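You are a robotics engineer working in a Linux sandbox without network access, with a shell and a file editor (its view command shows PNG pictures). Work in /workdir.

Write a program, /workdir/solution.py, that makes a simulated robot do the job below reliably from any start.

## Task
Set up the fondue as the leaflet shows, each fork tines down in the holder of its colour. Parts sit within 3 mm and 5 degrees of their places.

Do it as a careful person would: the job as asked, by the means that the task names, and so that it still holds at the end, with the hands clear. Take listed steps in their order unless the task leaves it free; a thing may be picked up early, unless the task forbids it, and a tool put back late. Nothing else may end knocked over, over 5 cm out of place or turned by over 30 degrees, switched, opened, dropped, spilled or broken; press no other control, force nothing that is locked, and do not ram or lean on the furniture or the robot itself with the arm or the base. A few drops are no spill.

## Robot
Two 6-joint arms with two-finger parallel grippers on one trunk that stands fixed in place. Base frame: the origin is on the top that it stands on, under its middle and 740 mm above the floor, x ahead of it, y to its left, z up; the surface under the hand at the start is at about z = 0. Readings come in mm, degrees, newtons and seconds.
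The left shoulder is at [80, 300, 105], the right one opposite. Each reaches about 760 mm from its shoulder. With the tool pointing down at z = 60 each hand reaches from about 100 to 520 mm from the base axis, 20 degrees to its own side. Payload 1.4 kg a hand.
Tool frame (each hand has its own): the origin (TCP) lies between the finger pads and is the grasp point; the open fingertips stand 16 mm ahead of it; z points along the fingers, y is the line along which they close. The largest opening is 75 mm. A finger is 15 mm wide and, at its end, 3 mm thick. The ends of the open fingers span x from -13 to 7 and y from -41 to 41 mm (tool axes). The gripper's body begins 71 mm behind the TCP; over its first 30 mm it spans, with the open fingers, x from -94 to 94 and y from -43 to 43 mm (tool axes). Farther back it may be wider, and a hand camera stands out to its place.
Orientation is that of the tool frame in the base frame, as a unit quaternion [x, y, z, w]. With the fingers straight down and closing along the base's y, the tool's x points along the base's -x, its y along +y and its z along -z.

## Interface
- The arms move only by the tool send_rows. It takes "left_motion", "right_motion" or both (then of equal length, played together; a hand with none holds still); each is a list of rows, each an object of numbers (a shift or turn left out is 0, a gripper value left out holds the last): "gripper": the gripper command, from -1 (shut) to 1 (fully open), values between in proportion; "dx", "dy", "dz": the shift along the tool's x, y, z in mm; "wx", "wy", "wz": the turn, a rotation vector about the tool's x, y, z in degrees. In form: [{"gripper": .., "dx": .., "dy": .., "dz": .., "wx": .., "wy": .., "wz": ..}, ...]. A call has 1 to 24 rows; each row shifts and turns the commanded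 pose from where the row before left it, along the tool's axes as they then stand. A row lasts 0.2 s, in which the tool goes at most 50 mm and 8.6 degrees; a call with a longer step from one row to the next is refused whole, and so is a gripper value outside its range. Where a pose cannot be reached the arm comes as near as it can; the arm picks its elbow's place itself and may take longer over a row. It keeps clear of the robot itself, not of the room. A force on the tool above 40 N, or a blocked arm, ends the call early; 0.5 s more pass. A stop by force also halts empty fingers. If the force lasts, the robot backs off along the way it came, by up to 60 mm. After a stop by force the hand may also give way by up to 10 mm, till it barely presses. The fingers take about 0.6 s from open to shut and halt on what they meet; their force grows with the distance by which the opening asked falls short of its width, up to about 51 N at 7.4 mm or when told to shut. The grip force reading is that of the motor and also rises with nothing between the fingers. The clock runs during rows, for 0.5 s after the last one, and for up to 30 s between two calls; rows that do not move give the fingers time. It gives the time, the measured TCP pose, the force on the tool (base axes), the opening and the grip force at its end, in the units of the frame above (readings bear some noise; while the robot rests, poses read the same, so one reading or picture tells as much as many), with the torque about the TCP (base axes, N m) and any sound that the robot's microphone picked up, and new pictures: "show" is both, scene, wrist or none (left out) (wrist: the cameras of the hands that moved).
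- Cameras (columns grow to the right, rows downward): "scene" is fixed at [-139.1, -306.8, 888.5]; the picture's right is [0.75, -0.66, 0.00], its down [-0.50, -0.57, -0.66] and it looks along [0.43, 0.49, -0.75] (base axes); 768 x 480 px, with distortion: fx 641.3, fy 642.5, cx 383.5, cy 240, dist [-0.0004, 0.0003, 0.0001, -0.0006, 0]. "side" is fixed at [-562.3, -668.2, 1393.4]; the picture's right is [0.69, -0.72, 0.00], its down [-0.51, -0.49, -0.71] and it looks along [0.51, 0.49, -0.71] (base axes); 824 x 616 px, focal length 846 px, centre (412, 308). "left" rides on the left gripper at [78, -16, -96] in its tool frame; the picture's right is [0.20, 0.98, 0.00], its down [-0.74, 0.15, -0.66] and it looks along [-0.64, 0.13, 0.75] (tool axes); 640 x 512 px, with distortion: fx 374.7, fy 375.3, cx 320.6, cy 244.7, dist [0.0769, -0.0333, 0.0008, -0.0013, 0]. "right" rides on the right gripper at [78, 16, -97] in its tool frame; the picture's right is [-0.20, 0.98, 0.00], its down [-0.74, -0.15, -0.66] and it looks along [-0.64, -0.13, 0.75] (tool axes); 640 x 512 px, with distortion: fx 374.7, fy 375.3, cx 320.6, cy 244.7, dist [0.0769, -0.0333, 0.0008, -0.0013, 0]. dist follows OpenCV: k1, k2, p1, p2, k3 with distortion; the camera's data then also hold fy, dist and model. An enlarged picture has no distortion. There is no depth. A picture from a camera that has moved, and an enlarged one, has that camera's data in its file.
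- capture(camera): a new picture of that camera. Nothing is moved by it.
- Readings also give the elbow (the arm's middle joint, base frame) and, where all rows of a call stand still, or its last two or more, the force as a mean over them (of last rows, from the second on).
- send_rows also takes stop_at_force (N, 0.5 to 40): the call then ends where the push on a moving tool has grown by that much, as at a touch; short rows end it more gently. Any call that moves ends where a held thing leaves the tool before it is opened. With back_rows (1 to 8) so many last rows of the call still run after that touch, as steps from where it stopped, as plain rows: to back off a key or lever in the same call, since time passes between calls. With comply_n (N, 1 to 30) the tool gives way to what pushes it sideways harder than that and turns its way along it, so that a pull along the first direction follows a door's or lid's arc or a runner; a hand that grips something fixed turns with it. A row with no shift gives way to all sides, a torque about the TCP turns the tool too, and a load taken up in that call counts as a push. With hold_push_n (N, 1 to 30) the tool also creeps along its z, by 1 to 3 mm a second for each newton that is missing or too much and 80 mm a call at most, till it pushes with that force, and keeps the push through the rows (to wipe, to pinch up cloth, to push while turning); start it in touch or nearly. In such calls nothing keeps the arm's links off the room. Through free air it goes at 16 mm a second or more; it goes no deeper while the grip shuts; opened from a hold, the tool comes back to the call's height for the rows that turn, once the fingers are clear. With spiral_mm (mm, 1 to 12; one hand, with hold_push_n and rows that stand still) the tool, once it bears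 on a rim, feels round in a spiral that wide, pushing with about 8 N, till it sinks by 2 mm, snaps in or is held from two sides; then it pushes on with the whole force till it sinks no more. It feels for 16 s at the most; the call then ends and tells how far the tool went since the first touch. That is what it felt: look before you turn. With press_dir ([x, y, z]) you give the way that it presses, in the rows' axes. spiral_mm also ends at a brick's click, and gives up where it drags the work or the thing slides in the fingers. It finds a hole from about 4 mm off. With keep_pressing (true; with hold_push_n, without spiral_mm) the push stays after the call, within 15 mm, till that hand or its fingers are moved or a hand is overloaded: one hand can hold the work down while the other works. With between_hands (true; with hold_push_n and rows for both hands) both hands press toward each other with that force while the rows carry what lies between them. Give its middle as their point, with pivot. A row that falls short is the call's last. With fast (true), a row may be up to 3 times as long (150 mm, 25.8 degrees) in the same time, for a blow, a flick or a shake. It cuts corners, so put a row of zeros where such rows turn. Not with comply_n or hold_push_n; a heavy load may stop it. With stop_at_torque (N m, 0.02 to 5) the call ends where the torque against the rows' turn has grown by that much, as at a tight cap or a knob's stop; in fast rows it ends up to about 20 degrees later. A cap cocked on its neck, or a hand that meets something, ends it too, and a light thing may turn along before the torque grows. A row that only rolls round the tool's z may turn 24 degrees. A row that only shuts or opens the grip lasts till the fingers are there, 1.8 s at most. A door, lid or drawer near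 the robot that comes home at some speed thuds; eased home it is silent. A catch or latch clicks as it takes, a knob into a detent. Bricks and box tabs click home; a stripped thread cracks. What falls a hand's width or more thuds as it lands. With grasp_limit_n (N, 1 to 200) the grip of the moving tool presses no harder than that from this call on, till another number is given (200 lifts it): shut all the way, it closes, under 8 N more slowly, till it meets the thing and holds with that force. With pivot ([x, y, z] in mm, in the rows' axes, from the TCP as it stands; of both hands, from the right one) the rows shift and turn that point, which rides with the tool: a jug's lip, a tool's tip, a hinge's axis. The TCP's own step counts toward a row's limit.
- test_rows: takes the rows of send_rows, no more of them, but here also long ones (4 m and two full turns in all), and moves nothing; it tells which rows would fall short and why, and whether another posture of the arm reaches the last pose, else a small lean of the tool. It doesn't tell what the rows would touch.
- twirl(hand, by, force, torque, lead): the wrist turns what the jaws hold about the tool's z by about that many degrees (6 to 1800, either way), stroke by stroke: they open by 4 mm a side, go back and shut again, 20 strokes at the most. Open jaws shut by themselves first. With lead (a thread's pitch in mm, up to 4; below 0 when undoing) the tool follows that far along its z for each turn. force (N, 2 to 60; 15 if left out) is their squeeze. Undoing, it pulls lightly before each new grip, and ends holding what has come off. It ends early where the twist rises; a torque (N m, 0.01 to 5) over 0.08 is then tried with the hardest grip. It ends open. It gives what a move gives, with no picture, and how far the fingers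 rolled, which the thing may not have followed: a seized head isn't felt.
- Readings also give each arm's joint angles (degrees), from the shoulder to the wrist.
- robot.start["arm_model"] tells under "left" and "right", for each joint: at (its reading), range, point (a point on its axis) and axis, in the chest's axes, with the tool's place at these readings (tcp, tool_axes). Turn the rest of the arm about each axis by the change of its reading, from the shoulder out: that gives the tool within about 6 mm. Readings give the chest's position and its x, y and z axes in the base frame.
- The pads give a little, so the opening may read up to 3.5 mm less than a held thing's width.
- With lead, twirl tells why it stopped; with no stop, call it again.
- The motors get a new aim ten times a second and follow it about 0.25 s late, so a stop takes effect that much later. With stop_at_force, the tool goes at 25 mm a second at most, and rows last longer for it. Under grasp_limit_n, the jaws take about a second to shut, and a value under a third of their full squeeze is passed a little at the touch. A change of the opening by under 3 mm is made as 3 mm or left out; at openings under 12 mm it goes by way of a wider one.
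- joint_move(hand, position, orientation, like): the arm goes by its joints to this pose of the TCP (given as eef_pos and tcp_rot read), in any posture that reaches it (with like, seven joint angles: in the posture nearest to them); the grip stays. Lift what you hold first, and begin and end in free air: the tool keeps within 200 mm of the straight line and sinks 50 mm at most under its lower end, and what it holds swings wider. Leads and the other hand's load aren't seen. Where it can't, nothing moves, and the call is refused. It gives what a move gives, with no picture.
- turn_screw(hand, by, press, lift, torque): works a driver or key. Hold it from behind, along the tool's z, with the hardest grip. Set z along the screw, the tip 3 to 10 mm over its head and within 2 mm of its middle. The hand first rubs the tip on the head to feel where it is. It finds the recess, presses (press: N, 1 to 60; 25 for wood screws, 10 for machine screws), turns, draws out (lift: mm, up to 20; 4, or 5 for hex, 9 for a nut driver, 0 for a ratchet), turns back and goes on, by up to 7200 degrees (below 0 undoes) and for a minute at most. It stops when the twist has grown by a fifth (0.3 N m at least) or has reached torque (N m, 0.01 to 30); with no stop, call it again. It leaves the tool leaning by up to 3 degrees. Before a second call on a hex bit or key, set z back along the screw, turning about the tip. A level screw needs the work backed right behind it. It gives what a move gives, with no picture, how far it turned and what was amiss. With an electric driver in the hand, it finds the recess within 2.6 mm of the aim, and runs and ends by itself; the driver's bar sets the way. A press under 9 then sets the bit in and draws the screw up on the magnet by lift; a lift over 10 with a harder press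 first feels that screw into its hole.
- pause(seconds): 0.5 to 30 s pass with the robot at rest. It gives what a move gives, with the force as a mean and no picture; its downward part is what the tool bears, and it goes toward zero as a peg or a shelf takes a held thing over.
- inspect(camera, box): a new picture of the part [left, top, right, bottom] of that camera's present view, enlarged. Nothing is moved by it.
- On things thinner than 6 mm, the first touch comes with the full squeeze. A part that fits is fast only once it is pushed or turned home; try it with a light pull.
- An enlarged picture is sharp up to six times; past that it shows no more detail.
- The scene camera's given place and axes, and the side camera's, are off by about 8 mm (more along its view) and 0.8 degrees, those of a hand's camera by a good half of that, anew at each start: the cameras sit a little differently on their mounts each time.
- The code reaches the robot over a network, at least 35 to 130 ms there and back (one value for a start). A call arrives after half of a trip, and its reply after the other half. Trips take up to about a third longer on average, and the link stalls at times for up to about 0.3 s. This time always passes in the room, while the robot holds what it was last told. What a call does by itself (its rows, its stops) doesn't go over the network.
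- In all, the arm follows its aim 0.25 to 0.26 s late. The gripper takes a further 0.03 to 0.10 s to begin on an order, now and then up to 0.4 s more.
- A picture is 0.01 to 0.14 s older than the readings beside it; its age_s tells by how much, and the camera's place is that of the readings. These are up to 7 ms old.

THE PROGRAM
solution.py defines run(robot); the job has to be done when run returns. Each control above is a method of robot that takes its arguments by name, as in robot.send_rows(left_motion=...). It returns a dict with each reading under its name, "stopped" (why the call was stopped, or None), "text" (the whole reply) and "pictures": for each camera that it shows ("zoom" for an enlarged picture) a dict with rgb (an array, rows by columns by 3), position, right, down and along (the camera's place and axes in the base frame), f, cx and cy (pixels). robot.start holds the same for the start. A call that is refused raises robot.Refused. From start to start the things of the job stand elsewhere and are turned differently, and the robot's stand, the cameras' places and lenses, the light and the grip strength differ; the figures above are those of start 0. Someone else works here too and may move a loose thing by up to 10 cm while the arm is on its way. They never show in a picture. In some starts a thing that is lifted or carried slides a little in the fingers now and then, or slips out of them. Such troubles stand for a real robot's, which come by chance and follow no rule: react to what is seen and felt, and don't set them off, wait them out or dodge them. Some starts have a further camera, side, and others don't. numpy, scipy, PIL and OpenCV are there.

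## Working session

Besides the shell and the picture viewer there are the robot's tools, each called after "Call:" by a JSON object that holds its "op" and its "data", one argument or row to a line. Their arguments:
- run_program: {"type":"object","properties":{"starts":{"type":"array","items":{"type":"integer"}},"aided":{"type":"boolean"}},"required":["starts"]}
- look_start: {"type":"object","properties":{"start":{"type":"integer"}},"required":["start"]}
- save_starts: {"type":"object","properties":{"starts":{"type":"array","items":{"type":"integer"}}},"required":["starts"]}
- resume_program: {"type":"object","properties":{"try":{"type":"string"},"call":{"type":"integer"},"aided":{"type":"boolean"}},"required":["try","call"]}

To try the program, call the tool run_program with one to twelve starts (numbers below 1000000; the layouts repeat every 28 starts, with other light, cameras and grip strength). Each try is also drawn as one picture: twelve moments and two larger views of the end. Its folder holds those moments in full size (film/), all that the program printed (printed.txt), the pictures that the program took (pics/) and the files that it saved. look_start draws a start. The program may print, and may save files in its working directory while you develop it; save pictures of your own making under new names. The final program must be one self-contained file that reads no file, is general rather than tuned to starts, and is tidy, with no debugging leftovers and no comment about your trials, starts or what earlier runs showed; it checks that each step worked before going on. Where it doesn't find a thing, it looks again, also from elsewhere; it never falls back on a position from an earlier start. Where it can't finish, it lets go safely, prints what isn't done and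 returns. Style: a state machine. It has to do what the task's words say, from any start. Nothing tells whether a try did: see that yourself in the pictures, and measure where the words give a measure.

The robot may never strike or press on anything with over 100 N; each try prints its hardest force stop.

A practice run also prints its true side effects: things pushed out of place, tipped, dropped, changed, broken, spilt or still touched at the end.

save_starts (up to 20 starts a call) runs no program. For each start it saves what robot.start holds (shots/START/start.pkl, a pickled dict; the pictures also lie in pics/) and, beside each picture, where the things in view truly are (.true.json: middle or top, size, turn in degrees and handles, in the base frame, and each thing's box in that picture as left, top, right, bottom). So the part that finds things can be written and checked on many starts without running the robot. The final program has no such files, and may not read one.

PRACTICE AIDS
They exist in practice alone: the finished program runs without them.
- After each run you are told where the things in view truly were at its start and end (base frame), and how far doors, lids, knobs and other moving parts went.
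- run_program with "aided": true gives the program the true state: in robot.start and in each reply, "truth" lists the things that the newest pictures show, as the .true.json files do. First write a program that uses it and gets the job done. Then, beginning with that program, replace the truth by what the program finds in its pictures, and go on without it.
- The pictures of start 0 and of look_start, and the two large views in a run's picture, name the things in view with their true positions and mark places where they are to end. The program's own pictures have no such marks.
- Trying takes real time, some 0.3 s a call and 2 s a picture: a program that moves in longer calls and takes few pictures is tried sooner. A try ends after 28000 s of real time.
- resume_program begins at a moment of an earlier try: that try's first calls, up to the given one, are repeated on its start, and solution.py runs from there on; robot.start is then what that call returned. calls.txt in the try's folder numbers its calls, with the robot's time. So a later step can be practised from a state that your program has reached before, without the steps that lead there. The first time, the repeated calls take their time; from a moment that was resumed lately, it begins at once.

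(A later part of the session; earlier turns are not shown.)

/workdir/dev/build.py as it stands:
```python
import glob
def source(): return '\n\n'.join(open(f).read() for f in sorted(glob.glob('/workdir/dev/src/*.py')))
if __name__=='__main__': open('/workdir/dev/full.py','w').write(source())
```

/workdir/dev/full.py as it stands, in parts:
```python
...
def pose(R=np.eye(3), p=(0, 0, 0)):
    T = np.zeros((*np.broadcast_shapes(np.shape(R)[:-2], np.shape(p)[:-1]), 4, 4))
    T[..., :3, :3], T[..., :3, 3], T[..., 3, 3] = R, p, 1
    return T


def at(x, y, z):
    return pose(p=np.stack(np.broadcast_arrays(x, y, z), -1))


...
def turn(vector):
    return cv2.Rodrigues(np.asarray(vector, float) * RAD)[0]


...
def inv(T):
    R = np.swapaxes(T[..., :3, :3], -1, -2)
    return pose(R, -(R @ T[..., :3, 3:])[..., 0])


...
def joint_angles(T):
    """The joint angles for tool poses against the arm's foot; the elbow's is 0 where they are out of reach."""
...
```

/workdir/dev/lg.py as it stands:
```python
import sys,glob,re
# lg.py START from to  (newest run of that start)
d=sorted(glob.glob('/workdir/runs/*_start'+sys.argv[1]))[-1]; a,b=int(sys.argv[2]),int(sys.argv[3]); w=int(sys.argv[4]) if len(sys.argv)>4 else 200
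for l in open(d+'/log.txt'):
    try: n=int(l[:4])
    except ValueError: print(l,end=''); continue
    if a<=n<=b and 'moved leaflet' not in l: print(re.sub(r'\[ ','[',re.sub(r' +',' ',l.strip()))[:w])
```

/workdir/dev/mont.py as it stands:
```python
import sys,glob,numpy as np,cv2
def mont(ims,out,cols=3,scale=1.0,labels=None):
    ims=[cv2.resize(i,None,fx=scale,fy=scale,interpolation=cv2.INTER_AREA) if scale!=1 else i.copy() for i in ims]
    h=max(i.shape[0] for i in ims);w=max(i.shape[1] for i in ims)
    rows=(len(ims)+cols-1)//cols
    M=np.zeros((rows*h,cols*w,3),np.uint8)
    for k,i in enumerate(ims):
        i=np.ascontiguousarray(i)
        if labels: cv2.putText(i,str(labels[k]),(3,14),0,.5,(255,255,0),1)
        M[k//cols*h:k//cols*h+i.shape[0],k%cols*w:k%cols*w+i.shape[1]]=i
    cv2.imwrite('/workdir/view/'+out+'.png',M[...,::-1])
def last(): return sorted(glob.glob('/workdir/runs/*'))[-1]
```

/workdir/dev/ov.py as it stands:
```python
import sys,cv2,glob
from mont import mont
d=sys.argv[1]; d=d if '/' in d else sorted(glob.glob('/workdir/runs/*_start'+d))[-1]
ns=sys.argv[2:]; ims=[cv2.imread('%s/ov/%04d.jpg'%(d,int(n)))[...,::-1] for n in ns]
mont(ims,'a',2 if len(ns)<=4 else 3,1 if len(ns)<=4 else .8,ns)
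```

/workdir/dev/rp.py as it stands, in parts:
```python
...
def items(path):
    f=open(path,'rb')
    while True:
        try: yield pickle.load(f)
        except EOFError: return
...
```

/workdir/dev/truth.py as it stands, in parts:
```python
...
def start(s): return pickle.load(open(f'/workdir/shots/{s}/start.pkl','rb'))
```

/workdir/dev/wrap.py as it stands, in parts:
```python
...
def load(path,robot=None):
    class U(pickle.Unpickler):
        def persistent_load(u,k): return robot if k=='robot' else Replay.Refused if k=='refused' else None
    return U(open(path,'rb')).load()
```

View /workdir/view/a.png

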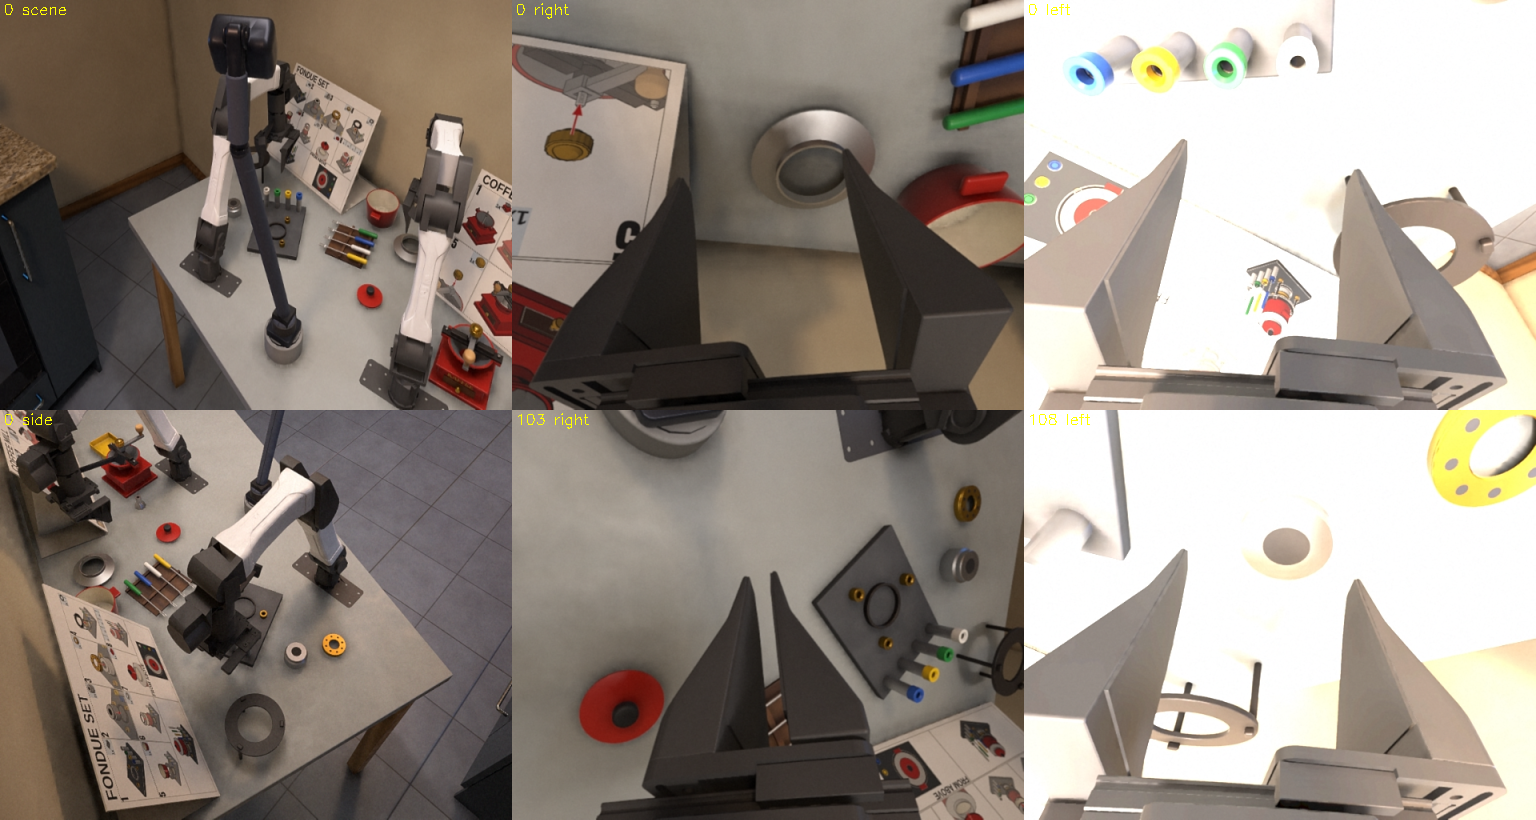

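```bash
cd /workdir/dev; cat > sat2.py <<'E'
import glob,pickle,sys,os,numpy as np
for d in sorted(glob.glob('/workdir/shots/*'),key=lambda p:int(os.path.basename(p))):
    s=pickle.load(open(d+'/start.pkl','rb')); n=int(os.path.basename(d))
    if len(sys.argv)>1 and n<int(sys.argv[1]): continue
    print(n,n%28,*['%s %3.0f/%.2f'%(k[:2],np.median(p['rgb'].mean(2)),(p['rgb'].min(2)>=250).mean()) for k,p in sorted(s['pictures'].items())],end=' | ' if n%2==0 else '\n')
E
python sat2.py
```

```text
0 0 le  79/0.00 ri  97/0.00 sc 105/0.01 si  95/0.00 | 1 1 le 100/0.01 ri  93/0.00 sc 102/0.00 si 141/0.01
2 2 le  76/0.00 ri 100/0.00 sc 129/0.01 si  78/0.00 | 3 3 le  69/0.00 ri 107/0.00 sc  78/0.00 si  87/0.00
4 4 le  90/0.00 ri 117/0.01 sc  99/0.01 si 140/0.01 | 5 5 le  92/0.00 ri  97/0.00 sc 105/0.00 si 115/0.00
6 6 le  75/0.00 ri 106/0.00 sc 113/0.00 si 102/0.00 | 7 7 le  79/0.00 ri 109/0.00 sc  75/0.00 si  93/0.00
8 8 le  91/0.00 ri  87/0.00 sc 115/0.01 si  91/0.00 | 9 9 le  67/0.00 ri  86/0.00 sc  87/0.00 si  92/0.00
10 10 le 128/0.00 ri  81/0.00 sc 114/0.00 si 119/0.00 | 11 11 le  70/0.00 ri 100/0.00 sc  89/0.00 si 100/0.00
12 12 le 108/0.00 ri 118/0.00 sc 120/0.00 si 112/0.00 | 13 13 le  69/0.00 ri  91/0.00 sc  93/0.00 si  81/0.00
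14 14 le  81/0.00 ri  99/0.00 sc 113/0.00 si 108/0.00 | 15 15 le  66/0.00 ri  93/0.00 sc  80/0.00 si  72/0.00
16 16 le  76/0.00 ri 120/0.00 sc 107/0.00 si 104/0.00 | 17 17 le  79/0.00 ri 107/0.00 sc 110/0.00 si 121/0.00
18 18 le  72/0.00 ri 105/0.00 sc  88/0.00 si  92/0.00 | 19 19 le  79/0.00 ri  94/0.00 sc 114/0.00 si  88/0.00
20 20 le 101/0.00 ri 103/0.00 sc 121/0.00 si 127/0.00 | 21 21 le  80/0.00 ri  96/0.00 sc  82/0.00 si  79/0.00
22 22 le  88/0.00 ri  99/0.00 sc  91/0.00 si  92/0.00 | 23 23 le  84/0.00 ri 110/0.00 sc  78/0.00 si  87/0.00
24 24 le  92/0.00 ri 117/0.00 sc 126/0.01 si 127/0.00 | 25 25 le  85/0.00 ri 108/0.00 sc 128/0.00 si 106/0.00
26 26 le  67/0.00 ri  97/0.00 sc 105/0.00 si 135/0.02 | 27 27 le  70/0.00 ri 100/0.00 sc 106/0.00 si 112/0.00
28 0 le  90/0.00 ri 110/0.00 sc 116/0.02 si  99/0.00 | 29 1 le  69/0.00 ri  82/0.00 sc  97/0.00 si  84/0.00
30 2 le  91/0.00 ri 117/0.00 sc 113/0.00 si  99/0.00 | 31 3 le  90/0.00 ri 127/0.00 sc 106/0.00 si 116/0.00
32 4 le  82/0.00 ri  92/0.00 sc 106/0.01 si  94/0.00 | 33 5 le  98/0.00 ri  86/0.00 sc  91/0.00 si  94/0.00
34 6 le  91/0.00 ri 102/0.00 sc  80/0.00 si 119/0.00 | 35 7 le 101/0.00 ri 118/0.00 sc  95/0.00 si 100/0.00
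36 8 le 102/0.00 ri 113/0.00 sc 104/0.00 si 114/0.00 | 37 9 le  69/0.00 ri  91/0.00 sc 101/0.00 si 101/0.00
38 10 le 118/0.00 ri  68/0.00 sc 101/0.00 si  97/0.00 | 39 11 le  74/0.00 ri  99/0.00 sc  89/0.00 si  88/0.00
```

Call:
{"op": "save_starts", "data": {
  "starts": [78,50,106,134,162,190,218,246,200,201,202,203,204,205,206,207,208,209,210,211]
}}

```text
shots/78: start.pkl, pics/000_scene.true.json, pics/000_right.true.json, pics/000_left.true.json, pics/000_side.true.json
shots/50: start.pkl, pics/000_scene.true.json, pics/000_right.true.json, pics/000_left.true.json, pics/000_side.true.json
shots/106: start.pkl, pics/000_scene.true.json, pics/000_right.true.json, pics/000_left.true.json, pics/000_side.true.json
shots/134: start.pkl, pics/000_scene.true.json, pics/000_right.true.json, pics/000_left.true.json, pics/000_side.true.json
shots/162: start.pkl, pics/000_scene.true.json, pics/000_right.true.json, pics/000_left.true.json, pics/000_side.true.json
shots/190: start.pkl, pics/000_scene.true.json, pics/000_right.true.json, pics/000_left.true.json, pics/000_side.true.json
shots/218: start.pkl, pics/000_scene.true.json, pics/000_right.true.json, pics/000_left.true.json, pics/000_side.true.json
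shots/246: start.pkl, pics/000_scene.true.json, pics/000_right.true.json, pics/000_left.true.json, pics/000_side.true.json
shots/200: start.pkl, pics/000_scene.true.json, pics/000_right.true.json, pics/000_left.true.json, pics/000_side.true.json
shots/201: start.pkl, pics/000_scene.true.json, pics/000_right.true.json, pics/000_left.true.json, pics/000_side.true.json
shots/202: start.pkl, pics/000_scene.true.json, pics/000_right.true.json, pics/000_left.true.json, pics/000_side.true.json
shots/203: start.pkl, pics/000_scene.true.json, pics/000_right.true.json, pics/000_left.true.json, pics/000_side.true.json
shots/204: start.pkl, pics/000_scene.true.json, pics/000_right.true.json, pics/000_left.true.json, pics/000_side.true.json
shots/205: start.pkl, pics/000_scene.true.json, pics/000_right.true.json, pics/000_left.true.json, pics/000_side.true.json
shots/206: start.pkl, pics/000_scene.true.json, pics/000_right.true.json, pics/000_left.true.json, pics/000_side.true.json
shots/207: start.pkl, pics/000_scene.true.json, pics/000_right.true.json, pics/000_left.true.json, pics/000_side.true.json
shots/208: start.pkl, pics/000_scene.true.json, pics/000_right.true.json, pics/000_left.true.json, pics/000_side.true.json
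shots/209: start.pkl, pics/000_scene.true.json, pics/000_right.true.json, pics/000_left.true.json, pics/000_side.true.json
shots/210: start.pkl, pics/000_scene.true.json, pics/000_right.true.json, pics/000_left.true.json, pics/000_side.true.json
shots/211: start.pkl, pics/000_scene.true.json, pics/000_right.true.json, pics/000_left.true.json, pics/000_side.true.json
```

```bash
cd /workdir/dev; python sat2.py 40; echo; cat > sp.py <<'E'
import pickle,sys,cv2
from mont import mont
ims=[];lab=[]
for a in sys.argv[1:]:
    n,k=a.split(':'); s=pickle.load(open('/workdir/shots/%s/start.pkl'%n,'rb')); ims.append(cv2.resize(s['pictures'][k]['rgb'],(640,512))); lab.append(a)
mont(ims,'a',2 if len(ims)<=4 else 3,.6,lab)
E
python sp.py 78:left 22:left 50:left 106:left 134:left 162:left
```

```text
50 22 le  80/0.00 ri 105/0.00 sc  98/0.00 si 117/0.00 | 78 22 le 253/0.53 ri  98/0.00 sc  78/0.00 si 102/0.00 | 106 22 le  71/0.00 ri  83/0.00 sc  82/0.00 si  93/0.00 | 134 22 le  77/0.00 ri 107/0.00 sc  88/0.00 si  94/0.00 | 162 22 le  87/0.00 ri 119/0.00 sc 103/0.00 si 108/0.00 | 190 22 le  73/0.00 ri 103/0.00 sc  77/0.00 si  72/0.00 | 200 4 le  72/0.00 ri 108/0.01 sc  92/0.00 si  94/0.00 | 201 5 le  84/0.00 ri  89/0.00 sc 114/0.00 si  81/0.00
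202 6 le  88/0.00 ri 117/0.01 sc  89/0.00 si  97/0.00 | 203 7 le  91/0.00 ri 115/0.00 sc  97/0.00 si 118/0.01
204 8 le 109/0.00 ri  98/0.00 sc 104/0.02 si 109/0.00 | 205 9 le  72/0.00 ri  91/0.00 sc  94/0.00 si  72/0.00
206 10 le 117/0.00 ri  67/0.00 sc 111/0.00 si 114/0.01 | 207 11 le  76/0.00 ri  86/0.00 sc 108/0.00 si 110/0.00
208 12 le 105/0.00 ri 129/0.00 sc  83/0.00 si 132/0.01 | 209 13 le  80/0.00 ri 113/0.00 sc 103/0.01 si 110/0.00
210 14 le  85/0.00 ri 111/0.00 sc 117/0.01 si 106/0.00 | 211 15 le  69/0.00 ri  78/0.00 sc  77/0.00 si  90/0.00
218 22 le  85/0.00 ri  80/0.00 sc  77/0.00 si  90/0.00 | 246 22 le  76/0.00 ri 106/0.00 sc  90/0.00 si  77/0.00 | 
```

View /workdir/view/a.png

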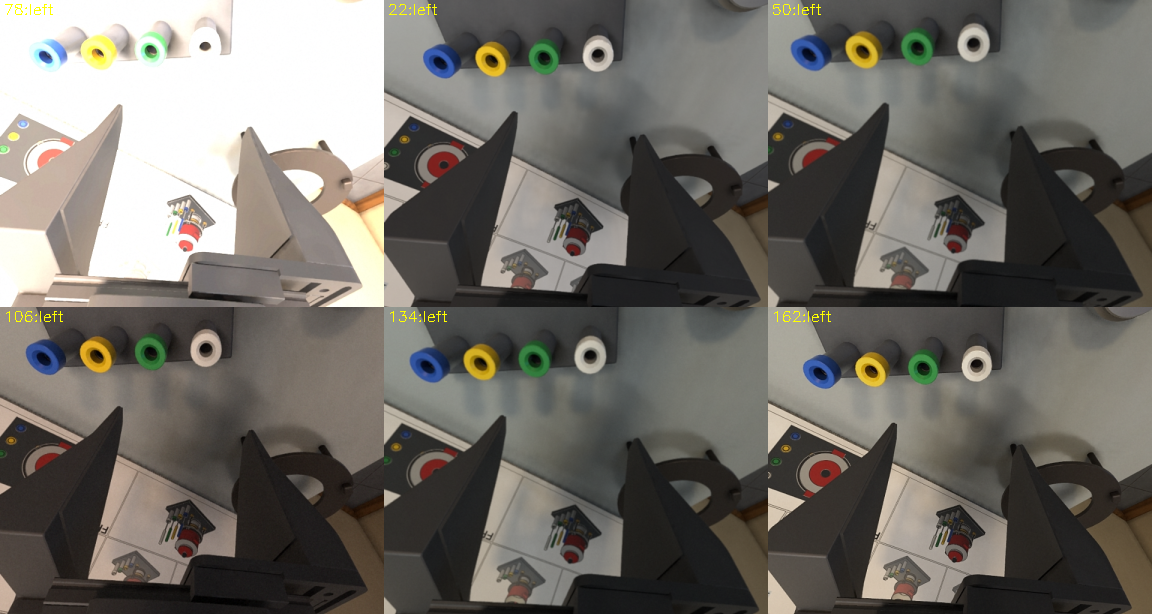

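```bash
cd /workdir/dev; grep -n -E "SETBACK|REFUSED|STOPPED|SOUND" ../runs/016_start{79,80,83,84,88,93,97,101,103,104,105}/log.txt | cut -c13-190; N=$(grep REFUSED ../runs/016_start80/log.txt | head -1 | cut -c1-4); python lg.py 80 $((N-14)) $((N+40)) 210
```

```text
start80/log.txt:196: 249   338 REFUSED row 6 steps farther than a row can; nothing moved
start80/log.txt:197: 249   338 SETBACK place Refused row 6 steps farther than a row can; nothing moved
start80/log.txt:202: 253   352 STOPPED right stopped in row 21 (right hand): the force on the tool passed its limit at 40 N (the readings are from after the stop); the commanded 
start80/log.txt:203: 253   352 SETBACK set_down Stopped stopped in row 21 (right hand): the force on the tool passed its limit at 40 N (the readings are from after the stop); the
start80/log.txt:210: 260   364 SETBACK set_down Setback the pot is not in the hand as it should be
start84/log.txt:281: 369   484 SETBACK place Setback the splash guard is not in its seat
start88/log.txt:119: 178   246 SETBACK pick Setback the pot is not where it was
start88/log.txt:382: 520   710 SETBACK place Setback the yellow fork does not go down
start88/log.txt:409: 553   746 SETBACK place Setback the yellow fork does not go down
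start93/log.txt:432: 552   805 SETBACK place Setback the yellow fork does not go down
start101/log.txt:104: 184   282 SETBACK pick Setback the stand is not where it was
start101/log.txt:443: 599   839 SETBACK place Setback the yellow fork does not go down
start104/log.txt:63: 111   168 STOPPED left stopped in row 8 (left hand): the held thing left the tool; the commanded pose is now the measured one [-1.5, -0.7, -2.5]
start104/log.txt:64: 111   168 SETBACK place Stopped stopped in row 8 (left hand): the held thing left the tool; the commanded pose is now the measured one
start104/log.txt:556: 673   918 SETBACK place Setback the white fork does not go down
start105/log.txt:211: 274   376 SETBACK place Setback the pot is not in its seat
237 325 look l gap 9.3 z2.9 d417 e46 slate 128/0.90; pot 358/0.85 [0.4 -0.5 0.3 0.2 0.1 -0.2]; err [-12.3 6.9 -0.3] tilt 0.9/1; serr [-12.8 6.1 0.3]; vg 0.52
238 328 moved pot stand [382.0, 180.0, 51.0] -> [375.0, 178.0, 57.0] tilt 8 yaw -149.0
238 328 app r z 101 err [-32.9 1.7 4.9 -0.8 3.9 4.8] trim [-10. 2. 3.3 -0.4 1.9 2.3] F [14.2 9. -0.5]
239 330 moved pot stand [375.0, 178.0, 57.0] -> [378.0, 178.0, 52.0] tilt 4 yaw -149.0
239 330 app r z 97 err [-16.6 5.8 5.5 1.1 1.3 2.8] trim [-10. 5.9 6.5 0.2 2.6 3. ] F [9.8 7.6 -1.4]
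240 330 moved pot stand [378.0, 178.0, 52.0] -> [379.0, 180.0, 50.0] tilt 0 yaw -149.0
240 330 app r z 93 err [6. 1.5 9. 1.4 -2.6 -1. ] trim [-7.4 6.2 10. 0.8 1.3 2.5] F [5. 6.7 1.8]
242 332 look l gap 9.3 z2.6 d352 e57 slate 260/0.88; !pot 358/0.37 [-1.1 -1.2 -0.9 0.2 0.7 -0.6]; err [-28.5 2.4 -4.8] tilt 3.4/28; serr [-12.8 6.1 0.3]; vg 1.10
243 332 look r gap 3.8 !pot 107/0.18 [-0.1 2.1 1. -0.3 1.2 -0. ]; err [-27.9 1.6 -4.8] tilt 3.4/28; vg 0.93
244 332 look l gap 9.3 z2.6 d352 e57 slate 242/0.93; !pot 394/0.43 [-12.8 -5.6 0.4 0.3 4.5 11.7]; err [-27.9 1.6 -4.8] tilt 3.4/28; serr [-12.8 5.9 0.3]; vg 11.39
245 332 look r gap 3.8 pot 196/0.87 [28.8 8.8 9. 10.1 -29.3 -6. ]; err [-12.7 6.1 0.9] tilt 27.1/28; vg 2.43
245 332 outlook l 0.42
248 338 look l gap 9.3 z1.8 d252 e72 slate 258/0.94; pot 382/0.92 [1.3 -0.9 -0.3 -0.9 -0.6 0. ]; err [-12.2 6.2 0.5] tilt 27.3/28; serr [-11.9 5.9 0.3]; vg 0.57
249 338 REFUSED row 6 steps farther than a row can; nothing moved
249 338 SETBACK place Refused row 6 steps farther than a row can; nothing moved
249 338 RECOVER pot
251 340 SET_DOWN pot
252 346 put right pot at [180. 80. 0.] q [62.9 21.7 95.1 43.5 -10. -14.3]
253 352 moved pot stand [379.0, 180.0, 50.0] -> [377.0, 184.0, 54.0] tilt 9 yaw -149.0
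253 352 STOPPED right stopped in row 21 (right hand): the force on the tool passed its limit at 40 N (the readings are from after the stop); the commanded pose is now the measured one [1.1, 2.4, 6.2]
253 352 SETBACK set_down Stopped stopped in row 21 (right hand): the force on the tool passed its limit at 40 N (the readings are from after the stop); the commanded pose is now the measured one
253 352 RECOVER pot
256 356 moved pot stand [377.0, 184.0, 54.0] -> [380.0, 179.0, 50.0] tilt 0 yaw -149.0
256 356 SET_DOWN pot
256 356 put right pot at [180. 80. 0.] q [62.9 21.7 95.1 43.5 -10. -14.3]
259 364 look r gap 5.4 slate 193/0.90; !pot 202/0.32 [3.8 -0.4 1. 3.1 -0.6 0.1]; err [-9.5 15.7 -8.1] tilt 2.2/26; serr [-11.8 5.3 0.3]
260 364 look r gap 5.4 slate 194/0.91; !burne 38/0.58; !pot 206/0.48 [-0.4 -7.6 -0.6 -11.1 5.3 -2.2]; err [-9.6 15.8 -8.2] tilt 2.3/26; serr [-11.9 5.4 0.3]
260 364 SETBACK set_down Setback the pot is not in the hand as it should be
260 364 RECOVER pot
263 368 SET_DOWN pot
263 368 put right pot at [180. 80. 0.] q [62.9 21.6 95.3 43.5 -9.9 -14.3]
266 371 look r gap 5.1 slate 187/0.90; !burne 38/0.61; pot 204/0.97 [-2.7 -22.3 8.9 -20.7 4.1 5.6]; err [-10.8 2.9 0. ] tilt 23.0/23; serr [-11.9 5.5 0.3]
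267 374 app r z 15 err [-4.2 4.1 4.1 1.7 1.2 -0.4] trim [-2.5 2. 2.2 0.8 0.6 -0.2] F [3.4 7.1 -6. ]
268 374 app r z 11 err [-2.8 -0.9 -1.1 0.1 0.8 -0.1] trim [-4.1 1.3 1.1 0.9 1. -0.3] F [2.9 5.1 -5.7]
269 375 app r z 7 err [-2.4 -0.5 -1.9 -0.1 0.7 -0.1] trim [-5.5 0.9 -0.6 0.8 1.4 -0.4] F [0.9 1. -3.3]
271 376 look r gap 5.1 slate 244/0.84; pot 202/0.93 [-0.2 -0.1 0.5 0.3 0.3 0.1]; err [-11.4 2.9 0.7] tilt 0.8/1; serr [-11.9 5.7 0.3]
272 377 app r z 3 err [0.7 -1.6 -1.4 -0.6 0. -0.1] trim [-5. -0. -1.5 0.5 1.4 -0.4] F [0.2 -0.2 -2.5]
273 378 app r z 0 err [0.9 -1.7 -1.4 -0.7 -0. 0. ] trim [-4.6 -0.5 -2.1 0.3 1.4 -0.4] F [-0.5 -3.8 0.5]
274 379 app r z 0 err [1.1 -1.7 -1.4 -0.7 -0.1 -0. ] trim [-3.8 -1.4 -3. 0. 1.3 -0.4] F [-1.6 -4.2 -1.4]
275 380 app r z 0 err [0.9 -1.5 -1.3 -0.6 -0.2 -0. ] trim [-3.3 -2.3 -3.7 -0.3 1.2 -0.4] F [-1.9 -3.9 -1.2]
276 380 app r z 0 err [0.6 -1.5 -1.1 -0.7 -0.5 -0. ] trim [-3. -3.1 -4.2 -0.6 1. -0.4] F [-5.1 -7.7 -0.6]
278 381 look r gap 5.1 slate 224/0.84; pot 202/0.94 [0. 0.1 0.1 -0. -0. -0. ]; err [-11.5 3.3 -0. ] tilt 0.9/1; serr [-11.9 5.7 0.3]
279 383 release: off goal [-0.7 1.6 1.1 0.7 0.5 0. ]
283 388 look r gap 17.0 slate 288/0.85; !burne 56/0.61; !flame 105/0.61; pot 245/0.92 [0.4 -0.2 -0.4 -0.6 -0.4 -0. ]; err [-11.4 3.4 0.6] tilt 0.2/0; serr [-11.9 5.6 0.3]
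283 388 PICK pot
284 394 grasp left pot top tilt 31 at [231.5 85.5 53.5] q [-41.7 -4.6 127. 41.8 26.8 42.5]
288 401 look l gap 26.2 slate 31/0.97; pot 208/0.89 [1.2 0.8 0. -0.1 -0.1 0.4]; err [-10.8 4.3 -0. ] tilt 0.1/0; serr [-11.7 5.5 0.3]
289 402 app l z 68 err [3.4 3. -2.9 0.1 -0.5 -0.4] trim [2.4 2.1 -2. 0. -0.3 -0.2] F [0.1 1.5 3. ]
```

```bash
cd /workdir/dev; python lg.py 80 205 238 230;  echo; python lg.py 105 245 285 200
```

```text
206 264 look r gap 25.9 pot 248/0.92 [0.4 -1.6 -0.1 -0.3 -0. -0.1]; err [-9.9 7.7 -0.5] tilt 0.1/0
207 266 app r z 46 err [1.3 -0.1 -0.8 -0.6 -0.2 -0.1] trim [4.4 -5.1 -0.2 -0.7 -0.5 -0.6] F [0.2 0.5 3.2]
208 266 app r z 46 err [-1.3 0.8 0.8 -0.3 -0. 0.3] trim [3.5 -4.5 0.4 -0.9 -0.5 -0.4] F [-8.6 -3.4 -0.3]
209 267 app r z 46 err [-1.3 0.4 0.6 -0.3 -0. 0.2] trim [2.6 -4.2 0.8 -1. -0.5 -0.4] F [-4.8 -1.7 0.1]
210 268 app r z 46 err [1.1 -1.2 2.3 -0. -0.2 0. ] trim [3.3 -5.1 2.4 -1. -0.6 -0.3] F [7.5 2. 0.1]
212 269 look r gap 25.9 pot 117/0.80 [-0.7 -0.1 0.7 -0. 0.1 0.1]; err [-10.3 7.8 -0.5] tilt 0.1/0
213 270 app r z 44 err [1.1 -1. 0.8 0.1 -0.3 0.1] trim [4.1 -5.8 3. -1. -0.7 -0.3] F [4.8 0.7 -0.1]
214 271 app r z 44 err [1.4 -1.3 1. 0.2 -0.2 -0.1] trim [5. -6.7 3.7 -0.9 -0.8 -0.4] F [3.4 1.3 -1.3]
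215 272 app r z 44 err [-1.3 1.2 -1.3 0.2 0.2 0.1] trim [4.1 -5.9 2.7 -0.8 -0.7 -0.3] F [0.1 1.1 0.7]
216 272 app r z 44 err [-0.5 1.8 0.2 0.2 -0. 0.1] trim [3.8 -4.7 2.9 -0.7 -0.7 -0.3] F [5.6 2.2 0. ]
217 274 grasped True gap 5.1
220 278 look r gap 5.1 pot 106/0.76 [0.1 -2.6 0.2 0.3 0.1 0.5]; err [-9.7 8.2 1.7] tilt 0.9/1
220 278 PLACE pot
220 278 put right pot at [367.7 184.8 78.2] q [59.8 31. 74.3 31.6 28.5 34.7]
225 302 moved pot stand [380.0, 179.0, 50.0] -> [381.0, 179.0, 51.0] tilt 3 yaw -149.0
227 302 look r gap 4.8 pot 102/0.75 [-2. 2.4 1.3 2.2 1.4 -0.6]; err [-15.1 5.3 -3.5] tilt 1.3/1; vg 1.35
227 302 outlook l 0.49
231 311 look l gap 9.3 z1.6 d277 e62 slate 272/0.89; pot 234/0.93 [1.5 0.1 2.9 0.5 0.9 0.2]; err [-12.3 5.7 -0.5] tilt 0.7/1; serr [-12.7 5.9 0.3]; vg 0.68
231 311 outlook l 0.44
234 319 look l gap 9.3 z1.8 d284 e26 slate 56/0.96; pot 334/0.92 [0.6 1.5 0.2 0.5 0.2 -0. ]; err [-12.8 7.2 -0.2] tilt 0.9/1; serr [-12.8 6.1 0.3]; vg 0.88
234 319 outlook l 0.49
237 325 look l gap 9.3 z2.9 d417 e46 slate 128/0.90; pot 358/0.85 [0.4 -0.5 0.3 0.2 0.1 -0.2]; err [-12.3 6.9 -0.3] tilt 0.9/1; serr [-12.8 6.1 0.3]; vg 0.52
238 328 moved pot stand [382.0, 180.0, 51.0] -> [375.0, 178.0, 57.0] tilt 8 yaw -149.0
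238 328 app r z 101 err [-32.9 1.7 4.9 -0.8 3.9 4.8] trim [-10. 2. 3.3 -0.4 1.9 2.3] F [14.2 9. -0.5]

245 349 look l gap 10.3 z1.7 d226 e54 slate 229/0.90; pot 288/0.92 [-0.6 0.4 -0.4 -0.1 0.2 -0. ]; err [-1. 1.1 0.2] tilt 0.2/0; serr [-0.8 0.6 0.1]; vg 0.38
246 349 look r gap 3.9 slate 199/0.92; pot 278/0.89 [-0. -0.1 0.1 0.1 0. 0. ]; err [-1. 1. 0.1] tilt 0.3/0; serr [-0.8 0.6 0.1]; vg 0.32
247 351 app r z 88 err [1.1 -1.5 -1.7 -0.3 -0.1 -0.2] trim [0.4 1.3 5.5 0.6 -0.4 0. ] F [8.3 10. -1.6]
248 352 app r z 83 err [-1.3 0.3 0.9 -0.2 -0.1 0.1] trim [-0.1 1.5 5.9 0.5 -0.4 0. ] F [7.9 9. -3.9]
249 353 app r z 78 err [-1. 1.2 -0.5 0. -0.3 0.1] trim [-0.6 2. 5.8 0.5 -0.5 0.1] F [10.9 12.6 -3. ]
250 354 app r z 78 err [-1.8 1.4 -0.4 -0.2 -0.1 0.1] trim [-1.9 3.1 5.6 0.4 -0.5 0.1] F [10.4 12. -2.1]
251 355 app r z 78 err [0.7 -0.8 -0.5 -0.1 0.1 -0.1] trim [-1.3 2.6 5.3 0.4 -0.5 0.1] F [-2. -3.1 -9.5]
252 356 app r z 78 err [0.8 -1.6 -0.8 -0.2 0.3 -0.3] trim [-0.7 1.4 4.6 0.3 -0.4 -0. ] F [-3.9 -4.9 -10.3]
254 357 look l gap 10.3 z1.7 d235 e55 slate 249/0.90; pot 286/0.94 [-0. -0.4 -0. 0. 0. -0. ]; err [-0.9 1.1 0.1] tilt 0.6/1; serr [-0.8 0.6 0.1]; vg 0.39
255 357 look r gap 3.9 slate 201/0.91; pot 280/0.90 [0. -0. 0. 0. 0.1 0. ]; err [-0.8 1.1 0. ] tilt 0.6/1; serr [-0.8 0.6 0.1]; vg 0.30
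256 359 outlook l 0.41
259 364 look l gap 10.3 z1.6 d216 e60 slate 156/0.88; pot 282/0.96 [-0. 0.8 1. 0.2 0. -0. ]; err [-1.5 0.8 -0.3] tilt 1.6/2; serr [-0.8 0.7 0.1]; vg 0.35
260 366 app r z 100 err [0.5 1.5 2.3 0.4 -0.2 0. ] trim [-0.5 2.3 6.2 0.5 -0.5 -0. ] F [10.3 11.7 -1.5]
261 366 app r z 96 err [-1.2 -0. 0.1 0.1 -0. 0. ] trim [-1.3 2.2 6.2 0.5 -0.5 -0. ] F [10.6 13.1 -0.6]
262 367 app r z 92 err [-1.2 0.9 1. 0.2 -0.1 0.1] trim [-2.2 2.8 6.9 0.6 -0.5 0. ] F [11.2 11.7 -1.3]
264 368 look l gap 10.3 z1.7 d237 e63 slate 225/0.93; pot 285/0.96 [-0.8 0.4 -0.2 0. 0.1 0. ]; err [-1.1 1.2 -0.2] tilt 0.1/0; serr [-0.8 0.7 0.2]; vg 0.31
265 368 look r gap 3.9 slate 190/0.91; pot 278/0.89 [-0. -0.1 0. 0. 0. 0. ]; err [-1.1 1.2 -0.1] tilt 0.1/0; serr [-0.8 0.7 0.2]; vg 0.28
266 370 app r z 88 err [-0.2 -0.4 0.3 -0. 0. -0.1] trim [-2.3 2.5 7.1 0.6 -0.5 -0. ] F [12.5 10.8 -2.7]
267 371 app r z 83 err [0.7 0.1 -0.5 -0. 0. -0.1] trim [-2. 2.6 6.9 0.6 -0.5 -0. ] F [10.9 12.2 -2.7]
268 372 app r z 78 err [0.6 -0.5 -0.7 -0.2 0.2 -0.1] trim [-1.7 2.4 6.6 0.5 -0.4 -0.1] F [10.7 12.3 -1.8]
269 373 app r z 78 err [0.8 -0.5 -0.5 -0.2 0.2 -0.1] trim [-1.1 2.1 6.2 0.4 -0.3 -0.1] F [10.6 11.4 -2.6]
270 374 app r z 78 err [1.3 -0.7 -0.6 -0.3 0.2 -0.2] trim [-0.1 1.7 5.7 0.3 -0.2 -0.2] F [3.7 4.3 -7.1]
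271 375 app r z 78 err [-4.3 -3.8 -9.3 -1.3 1.1 0. ] trim [-2.6 -0.3 -1. -0.3 0.3 -0.2] F [-1.8 -0.4 -4.9]
273 376 look l gap 10.3 z1.7 d241 e63 slate 210/0.93; pot 288/0.95 [-0. 0.7 1.2 0.2 -0. -0.1]; err [-1.6 1.4 0.5] tilt 1.7/2; serr [-0.8 0.7 0.2]; vg 0.31
274 376 look r gap 3.9 slate 186/0.91; pot 278/0.91 [-0.1 -0.3 -0.5 -0.1 0. 0.1]; err [-1.5 1.3 0.4] tilt 1.7/2; serr [-0.8 0.7 0.2]; vg 0.28
274 376 SETBACK place Setback the pot is not in its seat
274 376 RECOVER pot
277 380 PLACE pot
278 384 put right pot at [345.1 197.2 78.4] q [49.5 42.3 55.3 37.9 -21.8 -7.6]
281 386 look r gap 3.9 slate 182/0.95; pot 279/0.89 [-0. -0.1 -0. 0.1 0. 0.1]; err [-1.4 0.5 -0. ] tilt 1.0/1; serr [-0.8 0.8 0.2]; vg 0.49
282 388 app r z 100 err [3.2 7.4 8.4 1.5 -1.3 0. ] trim [1.6 4.4 6.1 0.7 -0.7 0. ] F [10.1 12.4 -1.1]
283 388 app r z 96 err [-1.2 3.1 0.4 0.5 -0.4 0.1] trim [0.5 6.4 6.4 1. -0.9 0.1] F [2.4 3.2 -6.7]
284 389 app r z 92 err [1.9 1.6 2.7 0.4 -0.4 -0.2] trim [1.6 7.2 8.4 1.2 -1.1 -0.1] F [10.7 11.9 -1.1]
```

```bash
cd /workdir/dev; cat > cr.py <<'E'
# cr.py START a b : commands against readings
import glob,pickle,sys,numpy as np
from wrap import *
d=sorted(glob.glob('/workdir/runs/*_start'+sys.argv[1]))[-1]; a,b=int(sys.argv[2]),int(sys.argv[3]); allrows=len(sys.argv)>4
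f=open(d+'/rec.pkl','rb'); r=pickle.load(f)
def rp(r,k): return pose(Rotation.from_quat(r[k+'_tcp_rot']).as_matrix(),r[k+'_eef_pos'])
C={k:rp(r,k) for k in('left','right')}
for n in range(1,b+1):
    r=pickle.load(f)
    if 'refused' in r: continue
    for k in C:
        rows=r['call'].get(k+'_motion')
        if not rows: continue
        foot=at(60,300 if k=='left' else -300,104.8)
        for w in rows:
            C[k]=C[k]@pose(turn([w['wx'],w['wy'],w['wz']]),[w['dx'],w['dy'],w['dz']])
            if allrows and n>=a: print('      ',C[k][:3,3],joint_angles(inv(foot)@C[k]))
        if n>=a: print(n,k[0],len(rows),'cmd',C[k][:3,3],joint_angles(inv(foot)@C[k]),'read',rp(r,k)[:3,3],'dq',joint_angles(inv(foot)@rp(r,k))-joint_angles(inv(foot)@C[k]),'F',r[k+'_force'])
        if r['stopped']: C[k]=rp(r,k)
E
python cr.py 80 217 241; python ov.py 80 220 227 231 234 237 242
```

```text
217 r 4 cmd [ 616.6 -104.3   59.3] [19.2 38.2 82.2  6.8  0.5  3.9] read [ 614.4 -102.1   57.3] dq [ 0.1  0.1  0.   0.3 -0.5 -0.2] F [7.3, 2.9, 0.6]
218 r 11 cmd [630.2 -95.  121. ] [19.3 35.5 76.7  9.  -0.6  4.5] read [ 618.6 -103.    95.7] dq [ 0.   1.   0.3  4.2  0.9 -1.5] F [1.7, -0.4, -9.9]
221 r 24 cmd [ 521.3 -109.   453.5] [26.5  4.6 69.4 14.9 11.3 -2.7] read [ 519.8 -108.7  417.4] dq [ 0.2  0.8  0.3  6.5  0.  -1.1] F [5.0, 0.4, -8.5]
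222 r 24 cmd [ 170.9 -326.4  679. ] [-139.2  -17.6   72.4  263.9  -29.4  163.9] read [ 237.  -283.   646.1] dq [ 155.9  -17.    -6.  -236.7   40.8 -166.2] F [0.2, 0.3, -8.7]
223 r 24 cmd [ 176.4 -320.4  671. ] [-134.   -17.2   72.   262.3  -32.9  168.3] read [ 236.8 -281.8  644.1] dq [ 148.6  -17.3   -5.9 -234.    42.1 -168.7] F [0.9, 0.6, -11.3]
224 r 24 cmd [396.7  35.6 437.2] [53.8  4.2 66.9 25.3 30.5 17.4] read [457.6  10.1 362.4] dq [-7.8  6.4  1.4  3.1 -3.1 -7.9] F [-0.2, 0.3, -3.7]
225 r 20 cmd [399.1 150.8 191.3] [59.3 30.1 66.8 31.4 29.5 32. ] read [471.2  92.9 136. ] dq [-9.1  4.3  3.4 -4.1 -0.5 -7.2] F [-2.9, -9.0, 6.7]
228 l 20 cmd [375.  206.7 221. ] [   1.6  -15.4  109.7   55.9   21.9 -101.7] read [373.6 207.4 220.8] dq [-0.2  0.2 -0.6  1.  -0.7  0.7] F [1.8, 0.3, 2.6]
229 l 3 cmd [375.  206.7 221. ] [   1.6  -15.4  109.7   55.9   21.9 -101.7] read [374.  206.7 220.6] dq [-0.1  0.2 -0.4  0.7 -0.4  0.3] F [-1.9, 0.4, -2.2]
232 l 22 cmd [373.4 234.7 193.1] [  9.3  -5.6 105.3  52.5  46.8  12.6] read [372.7 235.7 192.7] dq [ 0.   0.3 -0.5  0.8 -0.7 -0.7] F [-3.1, -2.7, -0.5]
235 l 13 cmd [275.4 203.2 307.7] [  7.3 -25.1  95.5  76.9  34.1 -55.4] read [277.3 202.  307.6] dq [-0.   0.2  0.4 -0.9  0.8  0.9] F [0.3, -0.2, -2.8]
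238 r 15 cmd [318.7 183.9 211.9] [69.1 29.  62.8 38.7 32.7 34.4] read [416.2 133.3 156.3] dq [-10.    4.    6.7  -9.6   4.2  -5.8] F [14.2, 9.0, -0.5]
239 r 2 cmd [308.3 185.7 212.4] [69.5 28.6 62.5 40.1 30.  33.8] read [404.3 131.6 152.8] dq [-9.9  4.   6.5 -7.3  4.7 -5.5] F [9.8, 7.6, -1.4]
240 r 2 cmd [307.8 189.9 212.1] [69.3 29.2 61.7 40.  28.7 33.7] read [388.9 137.4 144.3] dq [-9.4  3.3  7.5 -5.3  1.3 -5.6] F [5.0, 6.7, 1.8]
```

View /workdir/view/a.png

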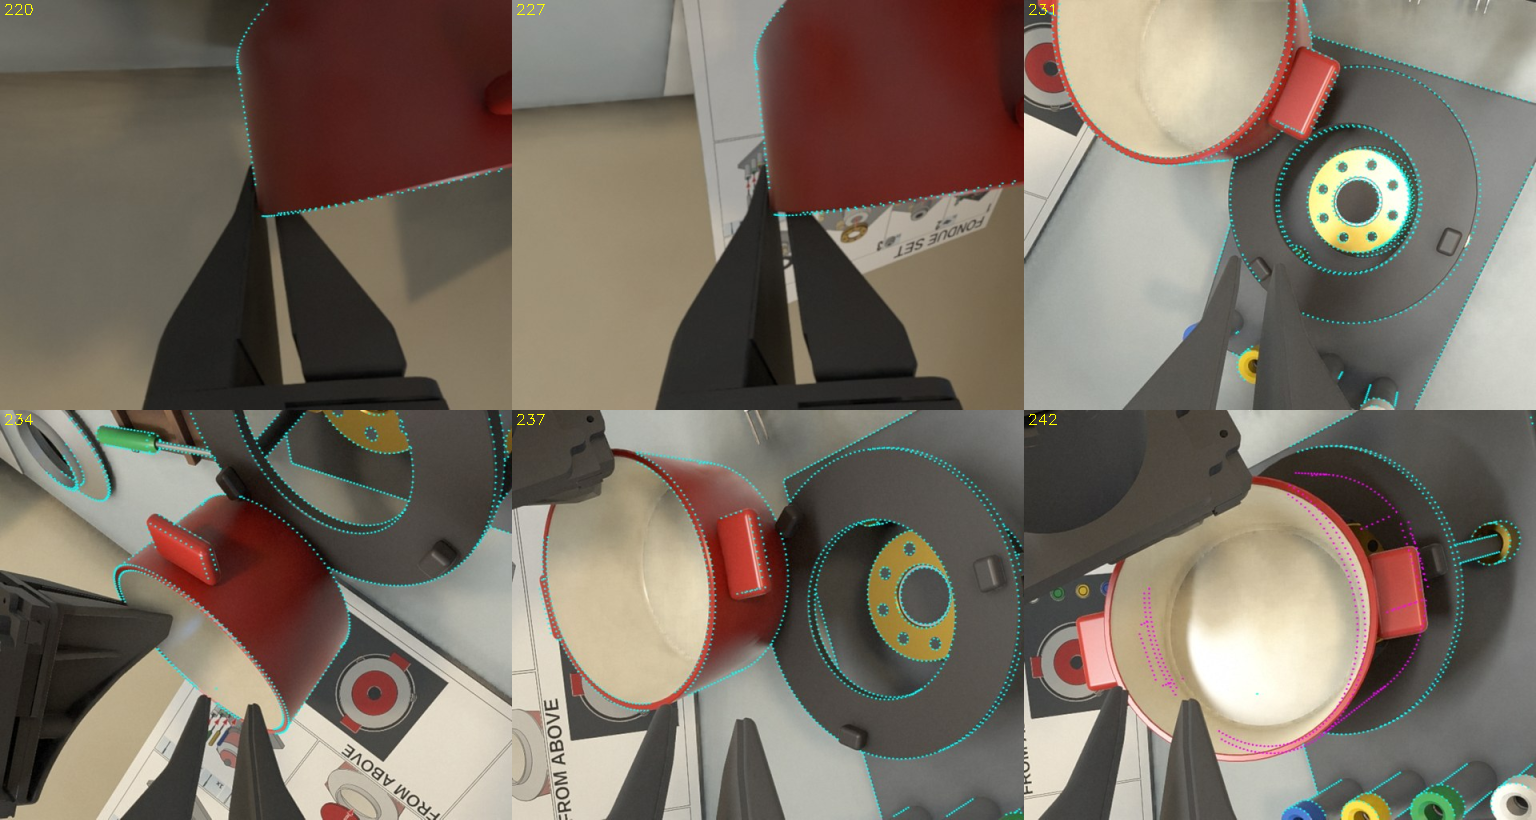

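```bash
cd /workdir/dev; cat > tx.py <<'E'
import glob,pickle,sys,re,collections
C=collections.Counter(); ex={}
for d in sorted(glob.glob('/workdir/runs/01[5-9]_start*')):
    f=open(d+'/rec.pkl','rb'); n=-1
    while True:
        try: r=pickle.load(f)
        except EOFError: break
        n+=1
        if r.get('name')!='send_rows': continue
        for l in r['text'].split('\n'):
            if re.match(r'(time_s|left_|right_|chest|\s*$)',l): continue
            k=re.sub(r'-?[\d.]+','#',l)[:150]; C[k]+=1; ex.setdefault(k,[]).append((d[-3:],n,l[:400]))
        keys=[k for k in r if k not in('text',)]
for k,c in C.most_common(25): print(c,ex[k][0],[e[:2] for e in ex[k][1:7]])
print(keys)
E
python tx.py
```

```text
7647 ('t58', 1, "left joints allow a turn about the tool's z of: [120.0, -120.0]") [('t58', 3), ('t58', 4), ('t58', 7), ('t58', 10), ('t58', 23), ('t58', 24)]
4477 ('t58', 2, "right joints allow a turn about the tool's z of: [120.0, -120.0]") [('t58', 13), ('t58', 14), ('t58', 17), ('t58', 20), ('t58', 29), ('t58', 32)]
383 ('t80', 253, 'stops so far: 1, the hardest at 40 N') [('t80', 254), ('t80', 255), ('t80', 256), ('t80', 257), ('t80', 261), ('t80', 262)]
4 ('t64', 1059, 'stopped in row 7 (left hand): the held thing left the tool; the commanded pose is now the measured one') [('t76', 1095), ('t76', 1117), ('104', 111)]
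2 ('t73', 430, 'stopped in row 15 (right hand): the held thing left the tool; the commanded pose is now the measured one') [('t77', 225)]
2 ('t80', 222, "right hand out of reach, approached as far as the arm can: row 20 (row 20: the arm can't take that pose from this posture; short by 5.0 mm and 0.0 degrees)") [('t80', 223)]
1 ('t80', 253, 'stopped in row 21 (right hand): the force on the tool passed its limit at 40 N (the readings are from after the stop); the commanded pose is now the measured one') []
['stopped', 'time_s', 'left_eef_pos', 'left_tcp_rot', 'left_force', 'left_torque', 'left_finger_gap', 'left_gripper_force', 'left_joint angles', 'left_elbow', 'right_eef_pos', 'right_tcp_rot', 'right_force', 'right_torque', 'right_finger_gap', 'right_gripper_force', 'right_joint angles', 'right_elbow', "right joints allow a turn about the tool's z of", 'chest position', 'chest axes', 'truth', 'pictures', 'call', 'name']
```

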